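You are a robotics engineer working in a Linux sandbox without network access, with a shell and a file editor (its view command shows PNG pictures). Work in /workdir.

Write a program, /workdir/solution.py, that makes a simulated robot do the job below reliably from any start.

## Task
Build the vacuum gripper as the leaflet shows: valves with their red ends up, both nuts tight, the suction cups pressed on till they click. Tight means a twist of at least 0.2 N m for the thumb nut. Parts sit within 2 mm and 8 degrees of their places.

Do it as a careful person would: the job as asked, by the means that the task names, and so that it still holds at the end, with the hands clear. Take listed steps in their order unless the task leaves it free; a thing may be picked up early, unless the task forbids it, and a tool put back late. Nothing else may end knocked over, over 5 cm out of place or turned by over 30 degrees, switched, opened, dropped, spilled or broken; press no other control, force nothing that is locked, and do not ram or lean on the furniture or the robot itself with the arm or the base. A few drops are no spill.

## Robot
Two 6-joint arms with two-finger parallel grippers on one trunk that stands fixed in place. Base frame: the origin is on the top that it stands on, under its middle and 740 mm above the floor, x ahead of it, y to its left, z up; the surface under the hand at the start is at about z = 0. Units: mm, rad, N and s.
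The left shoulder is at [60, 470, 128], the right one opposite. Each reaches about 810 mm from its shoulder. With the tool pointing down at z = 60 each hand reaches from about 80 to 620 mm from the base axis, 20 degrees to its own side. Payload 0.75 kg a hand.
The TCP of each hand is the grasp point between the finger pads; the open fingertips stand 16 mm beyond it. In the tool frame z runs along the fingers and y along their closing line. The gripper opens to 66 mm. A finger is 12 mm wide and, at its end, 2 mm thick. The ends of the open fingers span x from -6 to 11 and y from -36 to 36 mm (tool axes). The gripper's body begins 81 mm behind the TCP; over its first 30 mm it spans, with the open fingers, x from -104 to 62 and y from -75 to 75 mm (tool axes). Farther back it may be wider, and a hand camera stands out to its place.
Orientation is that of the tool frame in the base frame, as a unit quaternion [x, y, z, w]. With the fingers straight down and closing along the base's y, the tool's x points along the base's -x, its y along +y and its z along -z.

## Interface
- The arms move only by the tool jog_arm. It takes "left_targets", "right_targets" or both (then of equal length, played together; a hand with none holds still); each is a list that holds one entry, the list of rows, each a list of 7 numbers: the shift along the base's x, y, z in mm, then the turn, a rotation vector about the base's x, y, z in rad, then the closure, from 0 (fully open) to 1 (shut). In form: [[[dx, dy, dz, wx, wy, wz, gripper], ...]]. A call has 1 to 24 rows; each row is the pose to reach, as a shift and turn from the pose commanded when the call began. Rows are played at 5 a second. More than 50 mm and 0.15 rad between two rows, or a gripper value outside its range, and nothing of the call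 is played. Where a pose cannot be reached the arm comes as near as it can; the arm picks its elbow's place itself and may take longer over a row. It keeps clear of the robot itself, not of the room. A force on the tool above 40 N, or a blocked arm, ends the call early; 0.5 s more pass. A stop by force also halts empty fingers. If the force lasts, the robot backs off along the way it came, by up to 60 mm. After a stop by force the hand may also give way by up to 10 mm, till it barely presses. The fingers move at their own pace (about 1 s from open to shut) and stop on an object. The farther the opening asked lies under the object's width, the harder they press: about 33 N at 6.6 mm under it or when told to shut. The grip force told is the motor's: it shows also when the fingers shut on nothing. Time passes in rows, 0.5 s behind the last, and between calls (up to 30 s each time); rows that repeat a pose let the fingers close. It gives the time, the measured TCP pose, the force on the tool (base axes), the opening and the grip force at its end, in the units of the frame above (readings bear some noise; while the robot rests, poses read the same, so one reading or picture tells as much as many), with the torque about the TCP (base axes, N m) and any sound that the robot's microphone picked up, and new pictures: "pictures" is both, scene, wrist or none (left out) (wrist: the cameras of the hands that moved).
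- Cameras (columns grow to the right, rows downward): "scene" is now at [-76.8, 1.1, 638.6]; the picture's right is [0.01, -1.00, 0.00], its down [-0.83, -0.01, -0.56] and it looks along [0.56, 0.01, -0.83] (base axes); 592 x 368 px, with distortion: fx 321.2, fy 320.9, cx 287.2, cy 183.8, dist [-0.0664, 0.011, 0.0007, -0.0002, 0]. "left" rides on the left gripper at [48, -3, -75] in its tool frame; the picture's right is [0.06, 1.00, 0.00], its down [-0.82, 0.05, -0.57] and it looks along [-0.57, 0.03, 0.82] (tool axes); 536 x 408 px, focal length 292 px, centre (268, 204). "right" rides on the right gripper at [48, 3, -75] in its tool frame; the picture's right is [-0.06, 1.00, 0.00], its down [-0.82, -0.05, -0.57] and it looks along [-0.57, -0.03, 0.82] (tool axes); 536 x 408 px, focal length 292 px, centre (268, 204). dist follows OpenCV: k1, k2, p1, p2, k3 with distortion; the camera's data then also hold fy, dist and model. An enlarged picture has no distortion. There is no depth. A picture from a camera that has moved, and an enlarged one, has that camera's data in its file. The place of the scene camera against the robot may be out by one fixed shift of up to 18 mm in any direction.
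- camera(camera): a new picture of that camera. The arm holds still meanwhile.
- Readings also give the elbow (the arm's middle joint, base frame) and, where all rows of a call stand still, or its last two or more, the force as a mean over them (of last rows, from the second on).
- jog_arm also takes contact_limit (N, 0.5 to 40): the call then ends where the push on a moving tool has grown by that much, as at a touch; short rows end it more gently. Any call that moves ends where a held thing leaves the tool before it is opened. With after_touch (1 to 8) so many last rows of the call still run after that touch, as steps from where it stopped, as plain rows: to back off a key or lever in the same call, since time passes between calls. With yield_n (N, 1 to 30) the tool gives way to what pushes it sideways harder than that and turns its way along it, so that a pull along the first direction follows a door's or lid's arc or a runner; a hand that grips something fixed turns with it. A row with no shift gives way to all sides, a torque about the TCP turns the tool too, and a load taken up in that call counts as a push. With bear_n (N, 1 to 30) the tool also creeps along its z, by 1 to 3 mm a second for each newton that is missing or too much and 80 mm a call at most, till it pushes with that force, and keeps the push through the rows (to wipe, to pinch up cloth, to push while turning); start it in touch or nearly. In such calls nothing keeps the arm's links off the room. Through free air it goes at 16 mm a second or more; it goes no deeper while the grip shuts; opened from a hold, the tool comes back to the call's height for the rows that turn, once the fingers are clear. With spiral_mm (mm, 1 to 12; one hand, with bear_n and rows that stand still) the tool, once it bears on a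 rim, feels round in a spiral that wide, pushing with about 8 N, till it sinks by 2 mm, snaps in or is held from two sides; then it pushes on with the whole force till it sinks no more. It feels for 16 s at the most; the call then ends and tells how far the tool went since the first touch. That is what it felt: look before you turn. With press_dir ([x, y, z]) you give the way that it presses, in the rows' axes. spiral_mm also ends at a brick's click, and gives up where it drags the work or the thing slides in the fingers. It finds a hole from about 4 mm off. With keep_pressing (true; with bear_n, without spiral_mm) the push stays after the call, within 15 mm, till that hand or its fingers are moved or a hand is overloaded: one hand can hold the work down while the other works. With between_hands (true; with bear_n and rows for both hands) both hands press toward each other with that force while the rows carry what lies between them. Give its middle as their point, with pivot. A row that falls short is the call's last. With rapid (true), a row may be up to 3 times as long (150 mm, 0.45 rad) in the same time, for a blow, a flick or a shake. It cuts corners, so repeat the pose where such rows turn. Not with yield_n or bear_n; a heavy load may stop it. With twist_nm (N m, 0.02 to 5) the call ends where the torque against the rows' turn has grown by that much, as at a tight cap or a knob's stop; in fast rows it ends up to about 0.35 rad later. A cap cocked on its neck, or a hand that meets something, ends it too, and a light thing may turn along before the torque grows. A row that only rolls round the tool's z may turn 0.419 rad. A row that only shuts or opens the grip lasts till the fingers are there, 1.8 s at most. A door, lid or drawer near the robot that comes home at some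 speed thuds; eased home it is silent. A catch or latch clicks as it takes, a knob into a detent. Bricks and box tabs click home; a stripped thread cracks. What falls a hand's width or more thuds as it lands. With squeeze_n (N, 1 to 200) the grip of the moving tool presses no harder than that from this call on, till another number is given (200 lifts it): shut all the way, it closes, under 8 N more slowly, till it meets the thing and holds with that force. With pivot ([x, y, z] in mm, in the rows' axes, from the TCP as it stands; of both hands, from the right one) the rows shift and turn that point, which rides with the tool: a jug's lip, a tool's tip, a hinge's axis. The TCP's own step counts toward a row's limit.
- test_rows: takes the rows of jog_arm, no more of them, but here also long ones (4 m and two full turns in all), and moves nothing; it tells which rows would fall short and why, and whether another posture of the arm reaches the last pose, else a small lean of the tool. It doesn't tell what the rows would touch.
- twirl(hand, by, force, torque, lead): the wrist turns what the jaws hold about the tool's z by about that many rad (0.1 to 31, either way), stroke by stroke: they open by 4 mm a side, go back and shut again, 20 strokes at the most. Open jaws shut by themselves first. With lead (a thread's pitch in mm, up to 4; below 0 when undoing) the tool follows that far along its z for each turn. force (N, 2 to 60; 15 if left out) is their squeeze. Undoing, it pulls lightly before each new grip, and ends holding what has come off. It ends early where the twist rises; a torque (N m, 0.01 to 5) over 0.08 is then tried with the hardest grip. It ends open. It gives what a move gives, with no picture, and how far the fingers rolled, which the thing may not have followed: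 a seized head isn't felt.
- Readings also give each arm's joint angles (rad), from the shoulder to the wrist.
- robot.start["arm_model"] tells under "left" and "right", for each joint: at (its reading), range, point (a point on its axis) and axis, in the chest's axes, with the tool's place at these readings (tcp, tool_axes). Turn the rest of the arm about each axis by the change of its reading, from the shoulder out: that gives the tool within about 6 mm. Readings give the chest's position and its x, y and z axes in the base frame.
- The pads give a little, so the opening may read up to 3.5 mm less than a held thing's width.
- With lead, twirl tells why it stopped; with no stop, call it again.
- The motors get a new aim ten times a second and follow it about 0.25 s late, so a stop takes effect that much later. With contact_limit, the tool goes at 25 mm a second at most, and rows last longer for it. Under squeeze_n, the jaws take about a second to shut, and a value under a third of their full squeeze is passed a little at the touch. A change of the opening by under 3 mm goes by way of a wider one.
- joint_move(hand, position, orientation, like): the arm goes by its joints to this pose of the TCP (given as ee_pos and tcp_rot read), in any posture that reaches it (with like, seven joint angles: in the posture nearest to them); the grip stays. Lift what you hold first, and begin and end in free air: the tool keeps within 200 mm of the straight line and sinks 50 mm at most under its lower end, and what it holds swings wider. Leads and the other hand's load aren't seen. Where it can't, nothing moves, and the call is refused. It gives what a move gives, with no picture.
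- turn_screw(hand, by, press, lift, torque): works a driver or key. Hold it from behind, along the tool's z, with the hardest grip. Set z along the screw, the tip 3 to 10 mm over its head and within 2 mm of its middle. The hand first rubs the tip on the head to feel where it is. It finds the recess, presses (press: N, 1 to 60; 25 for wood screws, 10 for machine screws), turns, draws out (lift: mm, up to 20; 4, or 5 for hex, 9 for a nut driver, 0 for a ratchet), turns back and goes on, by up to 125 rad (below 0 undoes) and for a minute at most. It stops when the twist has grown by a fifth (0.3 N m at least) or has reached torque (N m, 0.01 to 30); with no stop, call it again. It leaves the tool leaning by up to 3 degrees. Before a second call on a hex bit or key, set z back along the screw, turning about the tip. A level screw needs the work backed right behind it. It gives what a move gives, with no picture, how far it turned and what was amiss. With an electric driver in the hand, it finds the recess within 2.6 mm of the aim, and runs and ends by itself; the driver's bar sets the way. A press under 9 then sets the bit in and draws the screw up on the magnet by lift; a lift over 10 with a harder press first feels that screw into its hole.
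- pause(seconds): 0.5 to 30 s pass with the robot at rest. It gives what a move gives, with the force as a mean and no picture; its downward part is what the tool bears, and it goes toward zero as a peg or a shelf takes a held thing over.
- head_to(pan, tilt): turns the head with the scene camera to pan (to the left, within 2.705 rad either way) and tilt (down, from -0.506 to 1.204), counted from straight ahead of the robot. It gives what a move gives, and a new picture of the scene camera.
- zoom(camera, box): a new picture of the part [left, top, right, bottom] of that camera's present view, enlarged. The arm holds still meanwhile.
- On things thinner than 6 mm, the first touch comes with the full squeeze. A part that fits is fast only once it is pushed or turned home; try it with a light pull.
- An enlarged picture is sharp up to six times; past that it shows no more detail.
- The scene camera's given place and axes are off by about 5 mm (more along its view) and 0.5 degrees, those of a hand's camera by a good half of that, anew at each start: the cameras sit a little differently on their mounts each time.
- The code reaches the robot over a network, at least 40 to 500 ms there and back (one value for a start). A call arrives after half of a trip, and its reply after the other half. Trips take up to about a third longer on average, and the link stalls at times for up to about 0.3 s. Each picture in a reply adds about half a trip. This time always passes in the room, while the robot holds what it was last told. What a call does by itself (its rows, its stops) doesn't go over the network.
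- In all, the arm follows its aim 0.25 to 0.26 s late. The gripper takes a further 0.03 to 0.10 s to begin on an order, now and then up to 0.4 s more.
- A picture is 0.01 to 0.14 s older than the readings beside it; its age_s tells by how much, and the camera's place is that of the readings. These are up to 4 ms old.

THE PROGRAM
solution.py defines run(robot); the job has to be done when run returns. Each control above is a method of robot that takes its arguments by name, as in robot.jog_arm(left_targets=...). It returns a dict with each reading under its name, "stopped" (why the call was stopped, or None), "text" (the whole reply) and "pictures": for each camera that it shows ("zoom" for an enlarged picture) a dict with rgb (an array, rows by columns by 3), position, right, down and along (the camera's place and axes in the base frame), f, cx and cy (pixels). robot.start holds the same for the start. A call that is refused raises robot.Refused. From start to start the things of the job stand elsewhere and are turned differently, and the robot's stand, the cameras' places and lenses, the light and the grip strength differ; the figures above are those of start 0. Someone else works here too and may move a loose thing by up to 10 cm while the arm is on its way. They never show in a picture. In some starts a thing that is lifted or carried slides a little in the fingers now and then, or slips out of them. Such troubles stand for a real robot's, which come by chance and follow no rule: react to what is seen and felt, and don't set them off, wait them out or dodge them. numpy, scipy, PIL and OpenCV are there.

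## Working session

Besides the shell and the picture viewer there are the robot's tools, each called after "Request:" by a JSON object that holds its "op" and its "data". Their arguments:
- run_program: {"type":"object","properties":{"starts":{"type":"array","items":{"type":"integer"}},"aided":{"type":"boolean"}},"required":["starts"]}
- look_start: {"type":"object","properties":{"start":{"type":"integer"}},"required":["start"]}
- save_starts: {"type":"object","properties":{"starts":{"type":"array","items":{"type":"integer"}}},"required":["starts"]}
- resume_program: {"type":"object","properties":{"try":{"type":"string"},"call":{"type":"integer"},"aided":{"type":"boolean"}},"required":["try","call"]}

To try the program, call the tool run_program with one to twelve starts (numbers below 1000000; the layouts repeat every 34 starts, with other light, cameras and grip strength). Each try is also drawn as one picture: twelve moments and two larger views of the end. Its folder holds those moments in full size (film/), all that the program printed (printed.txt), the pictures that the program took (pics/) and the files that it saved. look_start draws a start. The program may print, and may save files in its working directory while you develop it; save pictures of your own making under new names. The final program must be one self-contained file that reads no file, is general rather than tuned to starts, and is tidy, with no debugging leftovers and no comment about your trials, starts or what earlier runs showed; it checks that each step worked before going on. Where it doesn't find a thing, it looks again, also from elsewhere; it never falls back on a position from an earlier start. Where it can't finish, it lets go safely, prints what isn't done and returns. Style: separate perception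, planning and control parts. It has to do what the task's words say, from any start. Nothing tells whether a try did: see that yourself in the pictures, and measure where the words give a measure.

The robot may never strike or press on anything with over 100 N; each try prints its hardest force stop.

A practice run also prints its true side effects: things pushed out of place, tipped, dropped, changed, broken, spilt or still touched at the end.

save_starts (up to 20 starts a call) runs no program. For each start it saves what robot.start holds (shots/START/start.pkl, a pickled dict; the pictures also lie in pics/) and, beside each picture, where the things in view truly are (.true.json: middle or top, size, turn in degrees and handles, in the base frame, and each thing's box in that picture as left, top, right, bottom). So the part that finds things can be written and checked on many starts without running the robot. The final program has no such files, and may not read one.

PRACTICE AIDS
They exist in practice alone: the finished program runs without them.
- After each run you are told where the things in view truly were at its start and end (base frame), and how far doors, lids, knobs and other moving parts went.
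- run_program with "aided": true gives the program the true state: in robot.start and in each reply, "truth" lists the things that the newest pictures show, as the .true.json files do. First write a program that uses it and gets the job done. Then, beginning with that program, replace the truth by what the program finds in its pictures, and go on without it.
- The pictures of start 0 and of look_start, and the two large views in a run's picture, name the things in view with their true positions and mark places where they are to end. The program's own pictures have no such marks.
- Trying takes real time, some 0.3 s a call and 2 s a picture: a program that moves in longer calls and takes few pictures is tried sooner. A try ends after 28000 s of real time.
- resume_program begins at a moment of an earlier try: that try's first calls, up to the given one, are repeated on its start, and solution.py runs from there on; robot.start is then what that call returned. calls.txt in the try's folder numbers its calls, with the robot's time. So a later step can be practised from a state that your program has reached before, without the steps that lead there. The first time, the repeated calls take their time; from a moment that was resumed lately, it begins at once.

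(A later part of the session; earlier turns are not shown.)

```bash
cd /workdir && cat src/a_geometry.py src/b1_robot.py src/b2_parts.py src/b3_layout.py
```

```text
"""Builds the vacuum gripper of the leaflet with two arms.

The file has four parts: geometry and part models, perception, planning and control.
Lengths are in mm and angles in rad; a pose is a 4 x 4 matrix.
"""
import copy
import itertools
from dataclasses import dataclass
from functools import cached_property, partial

import cv2
import numpy as np
from scipy.optimize import least_squares, linear_sum_assignment
from scipy.spatial import ConvexHull
from scipy.spatial.transform import Rotation

cv2.setNumThreads(1)

# ======================================================================================
# Geometry
# ======================================================================================

UP = np.array([0.0, 0.0, 1.0])


def pose_of(position=(0, 0, 0), turn=(0, 0, 0)):
    """Pose from a position and either a rotation vector or a rotation matrix."""
    turn = np.asarray(turn, float)
    pose = np.eye(4)
    pose[:3, :3] = turn if turn.ndim == 2 else cv2.Rodrigues(turn)[0]
    pose[:3, 3] = position
    return pose


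def about_z(angle):
    c, s = np.cos(angle), np.sin(angle)
    return np.array([[c, -s, 0], [s, c, 0], [0, 0, 1]])


def about_y(angle):
    c, s = np.cos(angle), np.sin(angle)
    return np.array([[c, 0, s], [0, 1, 0], [-s, 0, c]])


def upright(x, y, z=0.0, yaw=0.0):
    return pose_of((x, y, z), (0, 0, yaw))


def inverse(pose):
    return pose_of(-pose[:3, 3] @ pose[:3, :3], pose[:3, :3].T)


def carry(pose, points):
    return np.asarray(points, float) @ pose[:3, :3].T + pose[:3, 3]


def shifted(pose, shift):
    return pose_of(shift) @ pose


def turn_about(point, turn):
    return pose_of(point, turn) @ pose_of(-np.asarray(point, float))


def turn_vector(matrix):
    return Rotation.from_matrix(matrix[:3, :3]).as_rotvec()


def difference(pose, origin):
    """Shift and turn, in the common frame, that lead from origin to pose."""
    return np.r_[pose[:3, 3] - origin[:3, 3], turn_vector(pose[:3, :3] @ origin[:3, :3].T)]


def motion_map(pose):
    """Takes a small shift and turn of a body, in its own frame, into the frame of its pose."""
    turn, lever = pose[:3, :3], np.cross(np.eye(3), pose[:3, 3])
    return np.block([[turn, lever @ turn], [np.zeros((3, 3)), turn]])


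def yaw_of(pose):
    return float(np.arctan2(pose[1, 0], pose[0, 0]))


def lean_of(pose):
    return float(np.arccos(np.clip(pose[2, 2], -1, 1)))


def levelled(pose, z=0.0):
    return upright(pose[0, 3], pose[1, 3], z, yaw_of(pose))


def between(start, end, share):
    change = share * difference(end, start)
    return pose_of(start[:3, 3] + change[:3], pose_of(turn=change[3:])[:3, :3] @ start[:3, :3])


def wrap(angle, period=2 * np.pi):
    return (angle + period / 2) % period - period / 2


def unit(vectors):
    return vectors / np.maximum(np.linalg.norm(vectors, axis=-1, keepdims=True), 1e-9)


def length(vector):
    return float(np.linalg.norm(vector))


def ring(x, y, z, radius, count=32):
    angle = np.arange(count) * 2 * np.pi / count
    return np.c_[x + radius * np.cos(angle), y + radius * np.sin(angle), np.full(count, z)]


def rectangle(x, y, z, width, depth):
    corners = ((-1, -1), (1, -1), (1, 1), (-1, 1))
    return np.array([(x + i * width / 2, y + j * depth / 2, z) for i, j in corners])


def block(x, y, width, depth, low, high):
    return np.r_[rectangle(x, y, low, width, depth), rectangle(x, y, high, width, depth)]


def turned(profile, x=0.0, y=0.0, count=32):
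    """Corners of a convex body of revolution with the given (radius, height) profile."""
    return np.concatenate([ring(x, y, z, radius, count) for radius, z in profile])


def ahead_of(corners, z):
    """Corners of the piece of a convex body that lies beyond z."""
    front, back = corners[corners[:, 2] > z], corners[corners[:, 2] <= z, None]
    cuts = back + (front - back) * (z - back[..., 2:]) / (front - back)[..., 2:]
    return np.r_[front, cuts.reshape(-1, 3)]


def along_loop(corners, spacing):
    """Evenly spaced points on a closed polygon, and the polygon's direction at each."""
    sides = np.roll(corners, -1, axis=0) - corners
    ends = np.cumsum(np.linalg.norm(sides, axis=1))
    count = max(12, int(ends[-1] / spacing))
    way = (np.arange(count) + 0.5) * ends[-1] / count
    side = np.searchsorted(ends, way)
    direction = unit(sides[side])
    return corners[side] + sides[side] - direction * (ends[side] - way)[:, None], direction


class Solid:
    """A convex body, given by its corners."""

    def __init__(self, corners):
        self.corners = np.asarray(corners, float)
        self.middle = self.corners.mean(axis=0)
        self.radius = np.linalg.norm(self.corners - self.middle, axis=1).max()

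    @cached_property
    def planes(self):
        return np.unique(ConvexHull(self.corners).equations.round(4), axis=0)

    def distance(self, points):
        """Signed distance of the points from the body; a little short beside its edges."""
        return (points @ self.planes[:, :3].T + self.planes[:, 3]).max(axis=1)

    def hides(self, points, eye, margin):
        """Which points the body, grown by the margin, hides from the eye."""
        sight = unit(points - eye)
        hidden = np.linalg.norm(np.cross(sight, self.middle - eye), axis=1) < self.radius + 1
        start = points[hidden] @ self.planes[:, :3].T + self.planes[:, 3] - margin
        rate = (eye - points[hidden]) @ self.planes[:, :3].T
        crossing = -start / np.where(abs(rate) < 1e-9, 1e-9, rate)
        enter = np.where(rate < -1e-9, crossing, 0).max(axis=1)
        leave = np.where(rate < -1e-9, 1, crossing).min(axis=1)
        hidden[hidden] = np.maximum(enter, 0) < np.minimum(leave, 1)
        return hidden


class Shape:
    """A body as a camera sees it.

    Its contour is the joint outline of the convex `solids` and the closed edges in `loops`.
    The convex `bulk` gives no contour, but hides what lies behind it. `holes` are the edges
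    of dark holes that show from above.
    """

    def __init__(self, solids=(), loops=(), bulk=(), holes=(), spacing=1.0):
        self.outlined = [Solid(corners) for corners in solids]
        self.solids = self.outlined + [Solid(corners) for corners in bulk]
        self.spacing = spacing
        self.edges = [along_loop(loop, spacing) for loop in loops]
        self.holes = [along_loop(loop, spacing) for loop in holes]
        self.corners = np.concatenate([solid.corners for solid in self.solids])

    def distance(self, points):
        return np.min([solid.distance(points) for solid in self.solids], axis=0)

    def contour(self, view):
        """Points and directions of the contour, if the body has the pose `view` in the
        camera's frame. An outline runs clockwise in the picture."""
        eye = inverse(view)[:3, 3]
        pieces = self.edges + [self._outline(solid, view, eye) for solid in self.outlined]
        points, tangents = (np.concatenate(column) for column in zip(*pieces))
        seen = carry(view, points)[:, 2] > 10
        for solid in self.solids:
            seen &= ~solid.hides(points, eye, -0.3)
        pieces = [(points[seen], tangents[seen])]
        pieces += [hole for hole in self.holes if unit(eye - hole[0][0])[2] > 0.5]
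        return tuple(np.concatenate(column) for column in zip(*pieces))

    def _outline(self, solid, view, eye):
        local = carry(view, solid.corners)
        flat = (1000 * local[:, :2] / np.maximum(local[:, 2:], 1)).astype(np.float32)
        hull = cv2.convexHull(flat, returnPoints=False)[:, 0]
        points, tangents = along_loop(solid.corners[hull], self.spacing)
        free = np.ones(len(points), bool)
        for other in self.outlined:
            if other is not solid and length(other.middle - solid.middle) < 25:
                free &= ~other.hides(2 * points - eye, eye, 0.1)
        return points[free], tangents[free]


# ======================================================================================
# Models of the robot and of the parts
# ======================================================================================

JOINTS = [0, 1, 3, 4, 5, 6]


class Kinematics:
    """An arm of waist, shoulder, elbow and a three-axis wrist, as its motors read it.
    With all joints at zero it points straight up; the rolls count anticlockwise."""

    def __init__(self, model, tcp):
        points = np.array(model["point"], float)[JOINTS] + tcp - model["tcp"]
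        axes = np.array(model["axis"], float)[JOINTS]
        self.shoulder, elbow, wrist = points[1], points[2], points[4]
        self.upper, self.fore = length(elbow - self.shoulder), length(wrist - elbow)
        self.hand = length(tcp - wrist)
        self.signs = np.sign([axes[0, 2], 1, 1, axes[3] @ (wrist - elbow), 1,
                              axes[5] @ (tcp - wrist)])
        self.limits = np.sort(np.array(model["range"])[JOINTS] * self.signs[:, None])
        joints = self.from_reading(model["at"])
        upper = about_z(-joints[0]) @ (elbow - self.shoulder)
        self.bend = np.arctan2(upper[0], upper[2]) - joints[1]

    def from_reading(self, reading):
        return np.array(reading, float)[JOINTS] * self.signs

    def links(self, joints):
        """The tool's pose, and each joint's axis and a point on it."""
        waist = about_z(joints[0])
        elbow = self.shoulder + self.upper * waist @ about_y(joints[1] + self.bend)[:, 2]
        forearm = waist @ about_y(joints[1] + joints[2]) @ about_z(joints[3])
        wrist = elbow + self.fore * forearm[:, 2]
        hand = forearm @ about_y(joints[4]) @ about_z(joints[5])
        axes = np.array([UP, waist[:, 1], waist[:, 1], forearm[:, 2], forearm[:, 1], hand[:, 2]])
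        points = np.array([self.shoulder, self.shoulder, elbow, wrist, wrist, wrist])
        return pose_of(wrist + self.hand * hand[:, 2], hand), axes, points

    def forward(self, joints):
        return self.links(joints)[0]

    def jacobian(self, joints):
        pose, axes, points = self.links(joints)
        return np.r_[np.cross(axes, pose[:3, 3] - points).T, axes.T]

    def weight_torques(self, joints):
        """What the arm's own weight puts on each joint, in N m."""
        pose, axes, points = self.links(joints)
        masses = ((0.4 * points[1] + 0.6 * points[2], 0.8, 2),
                  (0.5 * points[2] + 0.5 * points[4], 0.7, 4),
                  (0.5 * points[4] + 0.5 * pose[:3, 3] - 8 * pose[:3, 0], 0.9, 6))
        levers = sum(mass * (place - points) * (np.arange(6) < borne_by)[:, None]
                     for place, mass, borne_by in masses)
        return 9.81e-3 * (axes[:, 1] * levers[:, 0] - axes[:, 0] * levers[:, 1])

    def solve(self, pose):
        """The joints for a pose, with the elbow up and the wrist bent down; None if too far."""
        reach = pose[:3, 3] - self.hand * pose[:3, 2] - self.shoulder
        cosine = (reach @ reach - self.upper ** 2 - self.fore ** 2) / (2 * self.upper * self.fore)
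        if abs(cosine) > 1:
            return None
        fold = np.arccos(cosine)
        waist = np.arctan2(reach[1], reach[0])
        rise = np.arctan2(np.hypot(*reach[:2]), reach[2]) - np.arctan2(
            self.fore * np.sin(fold), self.upper + self.fore * cosine)
        rest = (about_z(waist) @ about_y(rise + fold)).T @ pose[:3, :3]
        return np.array([waist, rise - self.bend, fold + self.bend,
                         np.arctan2(rest[1, 2], rest[0, 2]), np.arccos(np.clip(rest[2, 2], -1, 1)),
                         np.arctan2(rest[2, 1], -rest[2, 0])])


FINGERTIP = 16.0
PAD_MIDDLE = 2.5        # along the tool's x
FULL_OPENING = 66.0


def finger_corners(side, opening, sections):
    """Corners of a finger from (z, x from, x to, inner y, outer y) sections, in tool axes."""
    return np.array([(x, side * (opening / 2 + y), z) for z, *span in sections
                     for x in span[:2] for y in span[2:]])


def finger_ends(opening):
    sections = ((FINGERTIP, -1.7, 8.3, 0, 1.8), (-30, -18.7, 15.3, 4.8, 27.2))
    return [finger_corners(side, opening, sections) for side in (-1, 1)]


def whole_fingers(opening):
    ends = (FINGERTIP, -1.7, 8.3, 0, 1.8), (-30, -18.7, 15.3, 0, 27.2)
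    roots = ends[1], (-45, -25, 22, 0, 50), (-81, -38, 23, 0, 50)
    return [finger_corners(side, opening, sections) for side in (-1, 1) for sections in (ends, roots)]


HAND_BODY = (block(-5, 0, 66, 150, -111, -81), block(-66, 0, 76, 50, -111, -81),
             block(-95, 0, 90, 50, -180, -100), block(0, 0, 90, 90, -200, -111),
             block(45, 0, 34, 34, -111, -72))


def trunk_shape(shoulders):
    """The post that bears the head, and the feet of the arms."""
    bulk = [turned([(49, 0), (49, 45)], count=12), turned([(42, 45), (31, 105)], count=12),
            np.r_[ring(0, 0, 105, 19, 12), ring(-105, 0, 500, 19, 12)]]
    for x, y, _ in shoulders:
        bulk += [turned([(105, 0), (105, 20)], x, y, 8), turned([(70, 0), (70, 170)], x, y, 12),
                 block(x - 130, y, 150, 130, 0, 80)]
    return Shape(bulk=bulk)


# A part's frame has its origin in the middle of its underside. The housing's x points from the
# filter's pocket to the ejector's, and its y to the air fitting.
LENGTH, WIDTH = 240.0, 120.0
RIM_LEVEL, FLOOR_LEVEL, POCKET_LEVEL, STUD_LEVEL = 30.0, 16.0, 6.0, 47.0
GASKET_THICKNESS, PLATE_THICKNESS, STAND_HEIGHT = 3.0, 6.0, 14.0
CORNER_PORTS = [(x, y) for x in (-68, 68) for y in (-32, 32)]
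MIDDLE_PORTS = [(0, -32), (0, 32)]
PORTS = CORNER_PORTS + MIDDLE_PORTS
STUDS = [(-105, 0), (105, 0)]
FILTER_POCKET, EJECTOR_POCKET = (-38, 0), (38, 0)
AIR_FITTING = block(38, 70, 16, 20, 6, 24)


def housing_shape():
    loops = [rectangle(0, 0, z, LENGTH, WIDTH) for z in (0, RIM_LEVEL)]
    loops += [rectangle(0, 0, z, 182.2, 104.2) for z in (FLOOR_LEVEL, RIM_LEVEL)]
    loops += [ring(*port, FLOOR_LEVEL, 8.0) for port in PORTS]
    loops += [ring(*FILTER_POCKET, FLOOR_LEVEL, 13.05),
              rectangle(*EJECTOR_POCKET, FLOOR_LEVEL, 19.3, 33.2)]
    bulk = [block(0, 0, LENGTH, WIDTH, 0, FLOOR_LEVEL), AIR_FITTING]
    bulk += [block(x, 0, 28.9, WIDTH, 0, RIM_LEVEL) for x in (-105.55, 105.55)]
    bulk += [block(0, y, LENGTH, 7.9, 0, RIM_LEVEL) for y in (-56.05, 56.05)]
    bulk += [turned([(4, RIM_LEVEL), (4, STUD_LEVEL)], *stud, 12) for stud in STUDS]
    return Shape(loops=loops, bulk=bulk, spacing=3.0)


def gasket_shape():
    top = GASKET_THICKNESS
    loops = [rectangle(0, 0, top, LENGTH, WIDTH)] + [ring(*port, top, 9.0) for port in PORTS]
    loops += [ring(*stud, top, 4.75) for stud in STUDS]
    loops += [rectangle(x, 0, top, 46, 36) for x in (-33, 33)]
    bulk = [block(0, y, LENGTH, 42, 0, top) for y in (-39, 39)]
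    bulk += [block(x, 0, width, 36, 0, top) for x, width in ((-88, 64), (0, 20), (88, 64))]
    return Shape(loops=loops, bulk=bulk, spacing=3.0)


def plate_shape():
    top = PLATE_THICKNESS
    solids = [np.r_[block(0, 0, 20.5, 16.5, top, top + 18),
                    block(0, 0, 22, 16.5, top + 0.7, top + 17.3),
                    block(0, 0, 20.5, 18, top + 0.7, top + 17.3)]]
    for ports, base, radius in ((CORNER_PORTS, 9.5, 5.1), (MIDDLE_PORTS, 8.0, 3.5)):
        hexagon = turned([(base, top), (base, top + 3)], count=6)[:, [1, 0, 2]]
        nipple = [(radius, top + 3), (radius, top + 10.4), (radius - 1.8, top + 12.2)]
        for x, y in ports:
            solids += [hexagon + (x, y, 0), turned(nipple, x, y, 12)]
    loops = [rectangle(0, 0, top, LENGTH, WIDTH)] + [ring(*stud, top, 4.8) for stud in STUDS]
    return Shape(solids, loops, [block(0, 0, LENGTH, WIDTH, 0, top)], spacing=3.0)


def stand_shape():
    """The board with two rails on which the gasket and the plate are laid out."""
    bulk = [block(0, 0, 200, 100, 0, 3)] + [block(x, 0, 10, 100, 3, STAND_HEIGHT) for x in (-88, 88)]
    return Shape(loops=[corners[4:] for corners in bulk], bulk=bulk, spacing=3.0)


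def cup_shape(lip, bellows, collar, height, folds, hollow):
    solids = [turned([(collar, height - 10), (lip, height - 1), (lip - 1, height)])]
    solids += [turned([(bellows - 3, z - 2.5), (bellows, z - 0.5), (bellows, z + 0.5),
                       (bellows - 3, z + 2.5)]) for z in folds]
    solids += [turned([(collar, 0), (collar, height - 10)], count=16)]
    return Shape(solids, holes=[ring(0, 0, height - hollow, 2.45)])


def ejector_shape():
    body = np.r_[rectangle(0, 0, 0, 15.4, 29.4), block(0, 0, 18, 32, 1.3, 22)]
    return Shape([body], holes=[ring(0, y, 22, 4.2) for y in (-8.3, 8.3)])


def discs(radius, low, high, ys=(0,)):
    return Shape([turned([(radius, low), (radius, high)], 0, y, 16) for y in ys])


@dataclass
class Marker:
    """An end of a part that has a colour of its own, and the body that hides it from behind."""
    colour: str
    shape: Shape
    body: Shape

    def is_behind(self, eye):
        marker, body = (abs(eye[2] - shape.corners[:, 2].mean()) for shape in (self.shape, self.body))
        return body < marker


@dataclass(eq=False)
class Kind:
    """A kind of part, how it looks and how it is held."""
    name: str
    shape: Shape
    height: float
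    colour: str = None
    marker: Marker = None
    tint: tuple = None          # weights of red, green and blue that set it off from the bench
    grain: float = 0.4          # how far its edges stray from the model, in pixels
    widths: tuple = ()          # between the fingers, closing along its x and along its y
    grip_depth: float = 10.0    # how far the fingertips reach below its top
    squeeze: float = 200.0      # N
    lying: float = np.pi / 2    # how far it leans when it lies on its side
    waist: float = None         # the height at which it is taken when it lies
    collar: float = None        # the width of its foot, if that is narrower
    is_round: bool = True
    has_thin_rim: bool = False  # held by it, it can tip toward a finger


WARM, COLD, DARK = (0.5, 0, -0.5), (-0.5, 0, 0.5), (-0.33, -0.33, -0.33)
HOUSING = Kind("housing", housing_shape(), RIM_LEVEL, is_round=False)
STAND = Kind("stand", stand_shape(), STAND_HEIGHT, "wood", is_round=False)
GASKET = Kind("gasket", gasket_shape(), GASKET_THICKNESS, "green", widths=(20,), grip_depth=9,
              squeeze=15, is_round=False, has_thin_rim=True)
PLATE = Kind("cup plate", plate_shape(), 24, "yellow", widths=(22, 18), grip_depth=14,
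             is_round=False)
EJECTOR = Kind("ejector", ejector_shape(), 22, "orange",
               Marker("dark", discs(4.2, 21.5, 22, (-8.3, 8.3)), ejector_shape()),
               WARM, widths=(18, 32), waist=13, is_round=False)
FILTER = Kind("filter", Shape([turned([(11.4, 0), (12.4, 1), (12.4, 20.3), (10.7, 22)])]), 22,
              "pale", Marker("white", discs(12, 19.5, 22), discs(12.4, 0, 18.5)), (1, 0, -0.8),
              widths=(24.8,), waist=13)
VALVE = Kind("valve", Shape([turned([(6, 0), (7.5, 1.4), (7.5, 21.6), (7.1, 22)])],
                            holes=[ring(0, 0, 22, 2.55)]),
             22, "reddish, brass, olive", Marker("red", discs(7.5, 18.5, 22), discs(7.5, 0, 18.5)),
             WARM, widths=(15,), waist=13)
NUT = Kind("thumb nut", Shape([turned([(12.5, 8), (13.5, 9), (13.5, 18.5), (12, 20)]),
                               turned([(8.5, 0), (8.5, 8)], count=16)]),
           20, "black", Marker("brass", discs(8.5, 0, 8), discs(13.5, 8, 20)), DARK, grain=1.5,
           widths=(27,), grip_depth=12, waist=14)
LARGE_CUP = Kind("large cup", cup_shape(20.9, 15.9, 10, 36, (15.5, 23.5), 7.5), 36, "blue",
                 tint=COLD, widths=(41.8,), grip_depth=6.5, lying=1.3, waist=35, collar=20,
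                 has_thin_rim=True)
SMALL_CUP = Kind("small cup", cup_shape(15.8, 12, 8, 32, (15, 21.6), 6), 32, "yellow",
                 tint=WARM, widths=(31.6,), grip_depth=6.5, lying=1.33, waist=31, collar=16,
                 has_thin_rim=True)
CUPS = (LARGE_CUP, SMALL_CUP)
SMALL_KINDS = (*CUPS, EJECTOR, NUT, FILTER, VALVE)      # the easiest to tell apart first


@dataclass(eq=False)
class Seat:
    """A part's place in the housing's frame. It first meets the assembly `entry` above that."""
    kind: Kind
    pose: np.ndarray
    entry: float


PLATE_LEVEL = RIM_LEVEL + GASKET_THICKNESS
PLATE_TOP = PLATE_LEVEL + PLATE_THICKNESS

# The seats in the order of the leaflet's steps.
SEATS = [Seat(kind, upright(x, y, z), entry) for kind, places, z, entry in (
    (EJECTOR, [EJECTOR_POCKET], POCKET_LEVEL, FLOOR_LEVEL - POCKET_LEVEL),
    (FILTER, [FILTER_POCKET], POCKET_LEVEL, FLOOR_LEVEL - POCKET_LEVEL),
    (VALVE, PORTS, POCKET_LEVEL, FLOOR_LEVEL - POCKET_LEVEL),
    (GASKET, [(0, 0)], RIM_LEVEL, STUD_LEVEL - RIM_LEVEL),
    (PLATE, [(0, 0)], PLATE_LEVEL, STUD_LEVEL - PLATE_LEVEL),
    (NUT, STUDS, PLATE_TOP, STUD_LEVEL - PLATE_TOP),
    (LARGE_CUP, CORNER_PORTS, PLATE_TOP + 3, 9.0),
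    (SMALL_CUP, MIDDLE_PORTS, PLATE_TOP + 3, 9.0)) for x, y in places]


@dataclass(eq=False)
class Part:
    """A part, where it was last seen and how surely."""
    kind: Kind
    pose: np.ndarray
    score: float = 1.0
    seen_closely: bool = False

    @property
    def middle(self):
        return carry(self.pose, (0, 0, self.kind.height / 2))

    @property
    def foot(self):
        """The height of its lowest point."""
        return carry(self.pose, self.kind.shape.corners)[:, 2].min()

    @property
    def rest(self):
        lean = lean_of(self.pose)
        return "upright" if lean < 0.7 else "lying" if lean < 2.3 else "upside down"

    @property
    def is_astray(self):
        """Whether it does anything but stand on the bench, or a large one on its stand."""
        return lean_of(self.pose) > 0.15 or self.pose[2, 3] > (5 if self.kind in SMALL_KINDS else 22)

    def is_near(self, other):
        return self.kind is other.kind and length((self.middle - other.middle)[:2]) < 12


COLLISION = 100.0   # the cost of touching something


class Obstacles:
    """The bodies that a hand has to keep off."""
    ENOUGH = 20.0

    def __init__(self, shapes, parts):
        self.bodies = [(solid, np.eye(4)) for shape in shapes for solid in shape.solids]
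        self.bodies += [(solid, inverse(part.pose)) for part in parts
                        for solid in part.kind.shape.solids]
        self.middles = [(solid.middle - to_body[:3, 3]) @ to_body[:3, :3]
                        for solid, to_body in self.bodies]

    def gaps(self, points):
        """How far the points stay from the bench and from each body that is near."""
        gaps = [points[:, 2].min() + 3]
        low, high = points.min(axis=0), points.max(axis=0)
        for (solid, to_body), middle in zip(self.bodies, self.middles):
            reach = solid.radius + self.ENOUGH
            if (middle > low - reach).all() and (middle < high + reach).all():
                near = points[np.square(points - middle).sum(axis=1) < reach ** 2]
                if len(near):
                    gaps.append(solid.distance(carry(to_body, near)).min())
        return np.minimum(gaps, self.ENOUGH)

    def crowding(self, points):
        gaps = self.gaps(points)
        return float(0.03 * (self.ENOUGH - gaps).sum() + 0.6 * np.maximum(6 - gaps, 0).sum()
                     + COLLISION * (gaps.min() < 0.3))

    def distances(self, points):
        return np.min([solid.distance(carry(to_body, points)) for solid, to_body in self.bodies],
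                      axis=0)


class Layout:
    """What is known to be where."""

    def __init__(self, trunk):
        self.trunk = trunk
        self.furniture, self.stands, self.loose = [], [], []
        self.assembly = None    # the housing's pose
        self.filled = []        # the seats that hold their parts

    @property
    def built(self):
        if self.assembly is None:
            return []
        return [Part(HOUSING, self.assembly)] + [Part(seat.kind, self.assembly @ seat.pose)
                                                 for seat in self.filled]

    @property
    def top(self):
        """The uppermost of housing, gasket and plate in the assembly, as a seat."""
        layers = [seat for seat in self.filled if seat.kind not in SMALL_KINDS]
        return layers[-1] if layers else Seat(HOUSING, np.eye(4), 0.0)

    @property
    def exposed(self):
        """The small parts that show on top of the assembly."""
        seats = itertools.takewhile(lambda seat: seat.kind in SMALL_KINDS, reversed(self.filled))
        return [Part(seat.kind, self.assembly @ seat.pose) for seat in seats]

    def open_seats(self, kind=None):
        return [seat for seat in SEATS if seat not in self.filled and kind in (None, seat.kind)]

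    def obstacles(self, but=None):
        stands = self.stands if but is None or but.kind in SMALL_KINDS else []
        return Obstacles([self.trunk] + self.furniture + stands,
                         [part for part in self.loose + self.built
                          if but is None or not part.is_near(but)])

    def levels_under(self, point, kind):
        """The heights at which a part of the kind can rest over a point."""
        column = np.array([(point[0], point[1], z) for z in np.arange(0.5, 50)])
        large = [part for part in self.loose + self.built if part.kind not in SMALL_KINDS]
        inside = Obstacles([self.trunk] + self.stands, large).distances(column) < 0
        levels = [column[inside, 2].max() + 0.5 if inside.any() else 0.0]
        for seat in self.open_seats(kind):
            place = (self.assembly @ seat.pose)[:3, 3]
            if length(place[:2] - point[:2]) < 5:
                levels += [place[2], place[2] + seat.entry]
        return levels
```

```bash
cd /workdir && cat src/c1_vision.py
```

```text
# ======================================================================================
# Perception
# ======================================================================================

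BENCH_TONE = np.array([-0.18, 0.12])

# Tests on the logarithms of red over green, blue over green, and brightness over the bench's.
COLOURS = {
    "red": lambda r, b, v: (r > 0.45) & (b > -0.5),
    "reddish": lambda r, b, v: (r > 0.3) & (b > -0.5),
    "olive": lambda r, b, v: (r > -0.15) & (r < 0.16) & (b < -0.15) & (b > -1.1) & (v < -0.2),
    "orange": lambda r, b, v: (r > 0.36) & (b < -0.45) & (r < 0.8),
    "yellow": lambda r, b, v: (r < 0.4) & (b < -0.65),
    "brass": lambda r, b, v: (r < 0.38) & (b < -0.5) & (b > -0.98),
    "green": lambda r, b, v: (r < -0.35) & (b < -0.12),
    "blue": lambda r, b, v: (r < -0.3) & (b > 0.33),
    "wood": lambda r, b, v: (r > 0.12) & (r < 0.4) & (b < -0.2) & (b > -0.65),
    "pale": lambda r, b, v: (r - b > -0.17) & (r - b < 0.25) & (v > -0.6),
    "white": lambda r, b, v: (r - b > -0.17) & (r - b < 0.25) & (v > 0.03),
    "black": lambda r, b, v: (v < -0.8) & (r - b > -0.26) & (r - b < 0.3) & (abs(r) < 0.3),
    "dark": lambda r, b, v: v < -0.7,
    "bench": lambda r, b, v: (abs(r + 0.19) < 0.11) & (abs(b - 0.13) < 0.1) & (v > -0.6),
}


def tones_of(rgb):
    """Logarithms of red over green, of blue over green and of the green itself."""
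    red, green, blue = cv2.split(np.log(rgb + 4))
    return red - green, blue - green, green


class Picture:
    """An undistorted picture with its camera's pose as the robot reads it.
    `tone` is the bench's colour in this camera; without it, the picture has to show mostly bench.
    """

    def __init__(self, data, tone=None):
        self.rgb = np.asarray(data["rgb"], np.uint8)
        self.f = float(data["f"])
        self.centre = np.array([data["cx"], data["cy"]], float)
        self.size = np.array(self.rgb.shape[1::-1])
        axes = np.array([data["right"], data["down"], data["along"]], float).T
        self.read_pose = pose_of(data["position"], Rotation.from_matrix(axes).as_matrix())
        self.pose = self.read_pose
        self.covered = np.zeros(self.rgb.shape[:2], np.uint8)
        self.smooth = cv2.GaussianBlur(self.rgb.astype(np.float32), (0, 0), 0.9)
        self.tone = self._commonest_tone() if tone is None else tone
        self.shades = self._shades()

    def _commonest_tone(self):
        r, b, green = tones_of(self.smooth[::3, ::3])
        tones = np.dstack([r, b])[(green > np.log(75)) & (b > r) & (r > -0.35) & (b < 0.3)]
        counts, rs, bs = np.histogram2d(*tones.T, np.arange(-0.4, 0.4, 0.02))
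        row, column = cv2.minMaxLoc(cv2.GaussianBlur(counts, (0, 0), 1.0))[3][::-1]
        near = abs(tones - (rs[row] + 0.01, bs[column] + 0.01)).max(axis=1) < 0.05
        return np.median(tones[near], axis=0)

    def _shades(self):
        """What the colour tests take, with the camera's cast and exposure taken out."""
        r, b, green = tones_of(self.smooth)
        bench = (np.hypot(r - self.tone[0], b - self.tone[1]) < 0.05) & (green > np.log(75))
        level = np.median(green[bench]) if bench.mean() > 0.08 else np.log(145)
        r, b = (tone + float(cast) for tone, cast in zip((r, b), BENCH_TONE - self.tone))
        return r, b, np.maximum(np.maximum(r, b), 0) + green - float(level + BENCH_TONE[1])

    def colour(self, names):
        """Where the picture has one of the colours, which are set apart by commas."""
        return np.any([COLOURS[name](*self.shades) for name in names.split(", ")],
                      axis=0).astype(np.uint8)

    def view_of(self, pose):
        return inverse(self.pose) @ pose

    def cover(self, shape, pose, margin=2):
        """Leaves out of all later searches what the shape hides."""
        self.covered = self.covered | self.mask_of(shape, self.view_of(pose), margin)

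    def project(self, local):
        return self.centre + self.f * local[..., :2] / np.maximum(local[..., 2:], 1.0)

    def pixel(self, points):
        return self.project(carry(inverse(self.pose), points))

    def on_level(self, pixels, z):
        """Where the rays through the pixels meet the height z."""
        flat = (np.asarray(pixels, float) - self.centre) / self.f
        rays = np.concatenate([flat, np.ones_like(flat[..., :1])], axis=-1) @ self.pose[:3, :3].T
        return self.pose[:3, 3] + rays * (z - self.pose[2, 3]) / np.minimum(rays[..., 2:], -0.05)

    def mask_of(self, shape, view, margin=0):
        """The pixels that a shape with the pose `view` in the camera's frame takes up."""
        mask = np.zeros_like(self.covered)
        for solid in shape.solids:
            corners = ahead_of(carry(view, solid.corners), 10.0)
            if not len(corners):
                continue
            hull = cv2.convexHull(self.project(corners).astype(np.int32))
            cv2.fillConvexPoly(mask, hull, 1)
            if margin:
                cv2.polylines(mask, [hull], True, 1, 2 * int(margin))
        return mask

    def shows(self, pixels, border=3):
        inside = ((pixels > border) & (pixels < self.size - border)).all(axis=-1)
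        index = pixels.astype(int).clip(0, self.size - 1)
        return inside & (self.covered[index[..., 1], index[..., 0]] == 0)

    def sample(self, image, pixels):
        at = (pixels - 0.5).astype(np.float32)
        return cv2.remap(image, at[..., 0], at[..., 1], cv2.INTER_LINEAR,
                         borderMode=cv2.BORDER_REPLICATE)

    def contrast(self, tint):
        """The picture as one weighted sum of its colours, or whole if no tint is given."""
        return self.smooth if tint is None else self.smooth @ np.float32(tint)


@dataclass
class Fit:
    """A shape's pose in a camera's frame, and how well the picture bears it out."""
    view: np.ndarray
    matched: int
    visible: int
    information: np.ndarray

    @property
    def share(self):
        return self.matched / max(self.visible, 1)

    @property
    def merit(self):
        return self.matched * self.share


def projected_contour(picture, shape, view):
    points, tangents = shape.contour(view)
    pixels = picture.project(carry(view, points))
    direction = unit(picture.project(carry(view, points + 0.1 * tangents)) - pixels)
    return points, pixels, np.c_[direction[:, 1], -direction[:, 0]]


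def nearest_edges(picture, image, pixels, normals, reach):
    """Offset along each normal to the clearest edge within reach, and its strength.
    In a one-channel image only edges that fall along the normal count."""
    steps = np.arange(-reach - 1, reach + 1.01, 0.5)
    line = pixels[:, None] + steps[:, None] * normals[:, None]
    aside = 1.5 * np.c_[-normals[:, 1], normals[:, 0]][:, None]
    profile = sum(picture.sample(image, line + k * aside) for k in (-1, 0, 1)) / 3
    slope = profile[:, :-2] - profile[:, 2:]
    if slope.ndim == 3:
        slope = 100 * np.linalg.norm(slope, axis=2) / (np.median(profile.mean(2), 1)[:, None] + 20)
    steps = steps[1:-1]
    peak = (slope[:, 1:-1] >= slope[:, :-2]) & (slope[:, 1:-1] >= slope[:, 2:])
    favour = np.exp(-0.8 * (steps[1:-1] / reach) ** 2)
    best = np.where(peak, slope[:, 1:-1] * favour, -1).argmax(axis=1)
    rows = np.arange(len(best))
    before, at, after = (slope[rows, best + k] for k in range(3))
    fine = np.clip(0.5 * (before - after) / np.minimum(before - 2 * at + after, -1e-6), -1, 1)
    return steps[best + 1] + 0.5 * fine, np.where(peak[rows, best], at, 0)


def fit_shape(picture, shape, view, spread, reach, tint=None, grain=0.4, frame=None):
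    """Moves a shape from the pose `view` until its contour lies on the picture's edges, which
    may be `reach` pixels away. `spread` says how far it may shift along, and turn about, the
    axes of `frame` or else its own."""
    image, prior = picture.contrast(tint), view
    own = np.eye(4) if frame is None else inverse(picture.view_of(frame)) @ view
    stiffness = motion_map(own) / np.array(spread)[:, None]
    stiffness = stiffness.T @ stiffness
    fit = Fit(view, 0, 0, stiffness)
    for span in np.geomspace(reach, 2.0, 8):
        points, pixels, normals = projected_contour(picture, shape, view)
        shown = picture.shows(pixels)
        if shown.sum() < 8:
            return Fit(view, 0, int(shown.sum()), stiffness)
        points, pixels, normals = points[shown], pixels[shown], normals[shown]
        offsets, strength = nearest_edges(picture, image, pixels, normals, span)
        usable = (strength > 2.0) & picture.shows(pixels + offsets[:, None] * normals)
        local = carry(view, points)
        pull = np.c_[normals, -(normals * local[:, :2]).sum(1) / local[:, 2]] / local[:, 2:]
        pull = picture.f * pull @ view[:3, :3]
        jacobian = np.c_[pull, np.cross(points, pull)]
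        away = difference(inverse(prior) @ view, np.eye(4))
        scale = max(span / 4, grain)
        step = np.zeros(6)
        for width in (3 * scale, 2 * scale, scale, scale):
            weight = usable / (1 + ((offsets - jacobian @ step) / width) ** 2) / (3 * scale) ** 2
            information = jacobian.T @ (jacobian * weight[:, None]) + stiffness
            step = np.linalg.solve(information, jacobian.T @ (weight * offsets) - stiffness @ away)
        view = view @ pose_of(step[:3], step[3:])
        matched = usable & (abs(offsets - jacobian @ step) < 2 * grain)
        fit = Fit(view, int(matched.sum()), len(points), information)
    return fit
```

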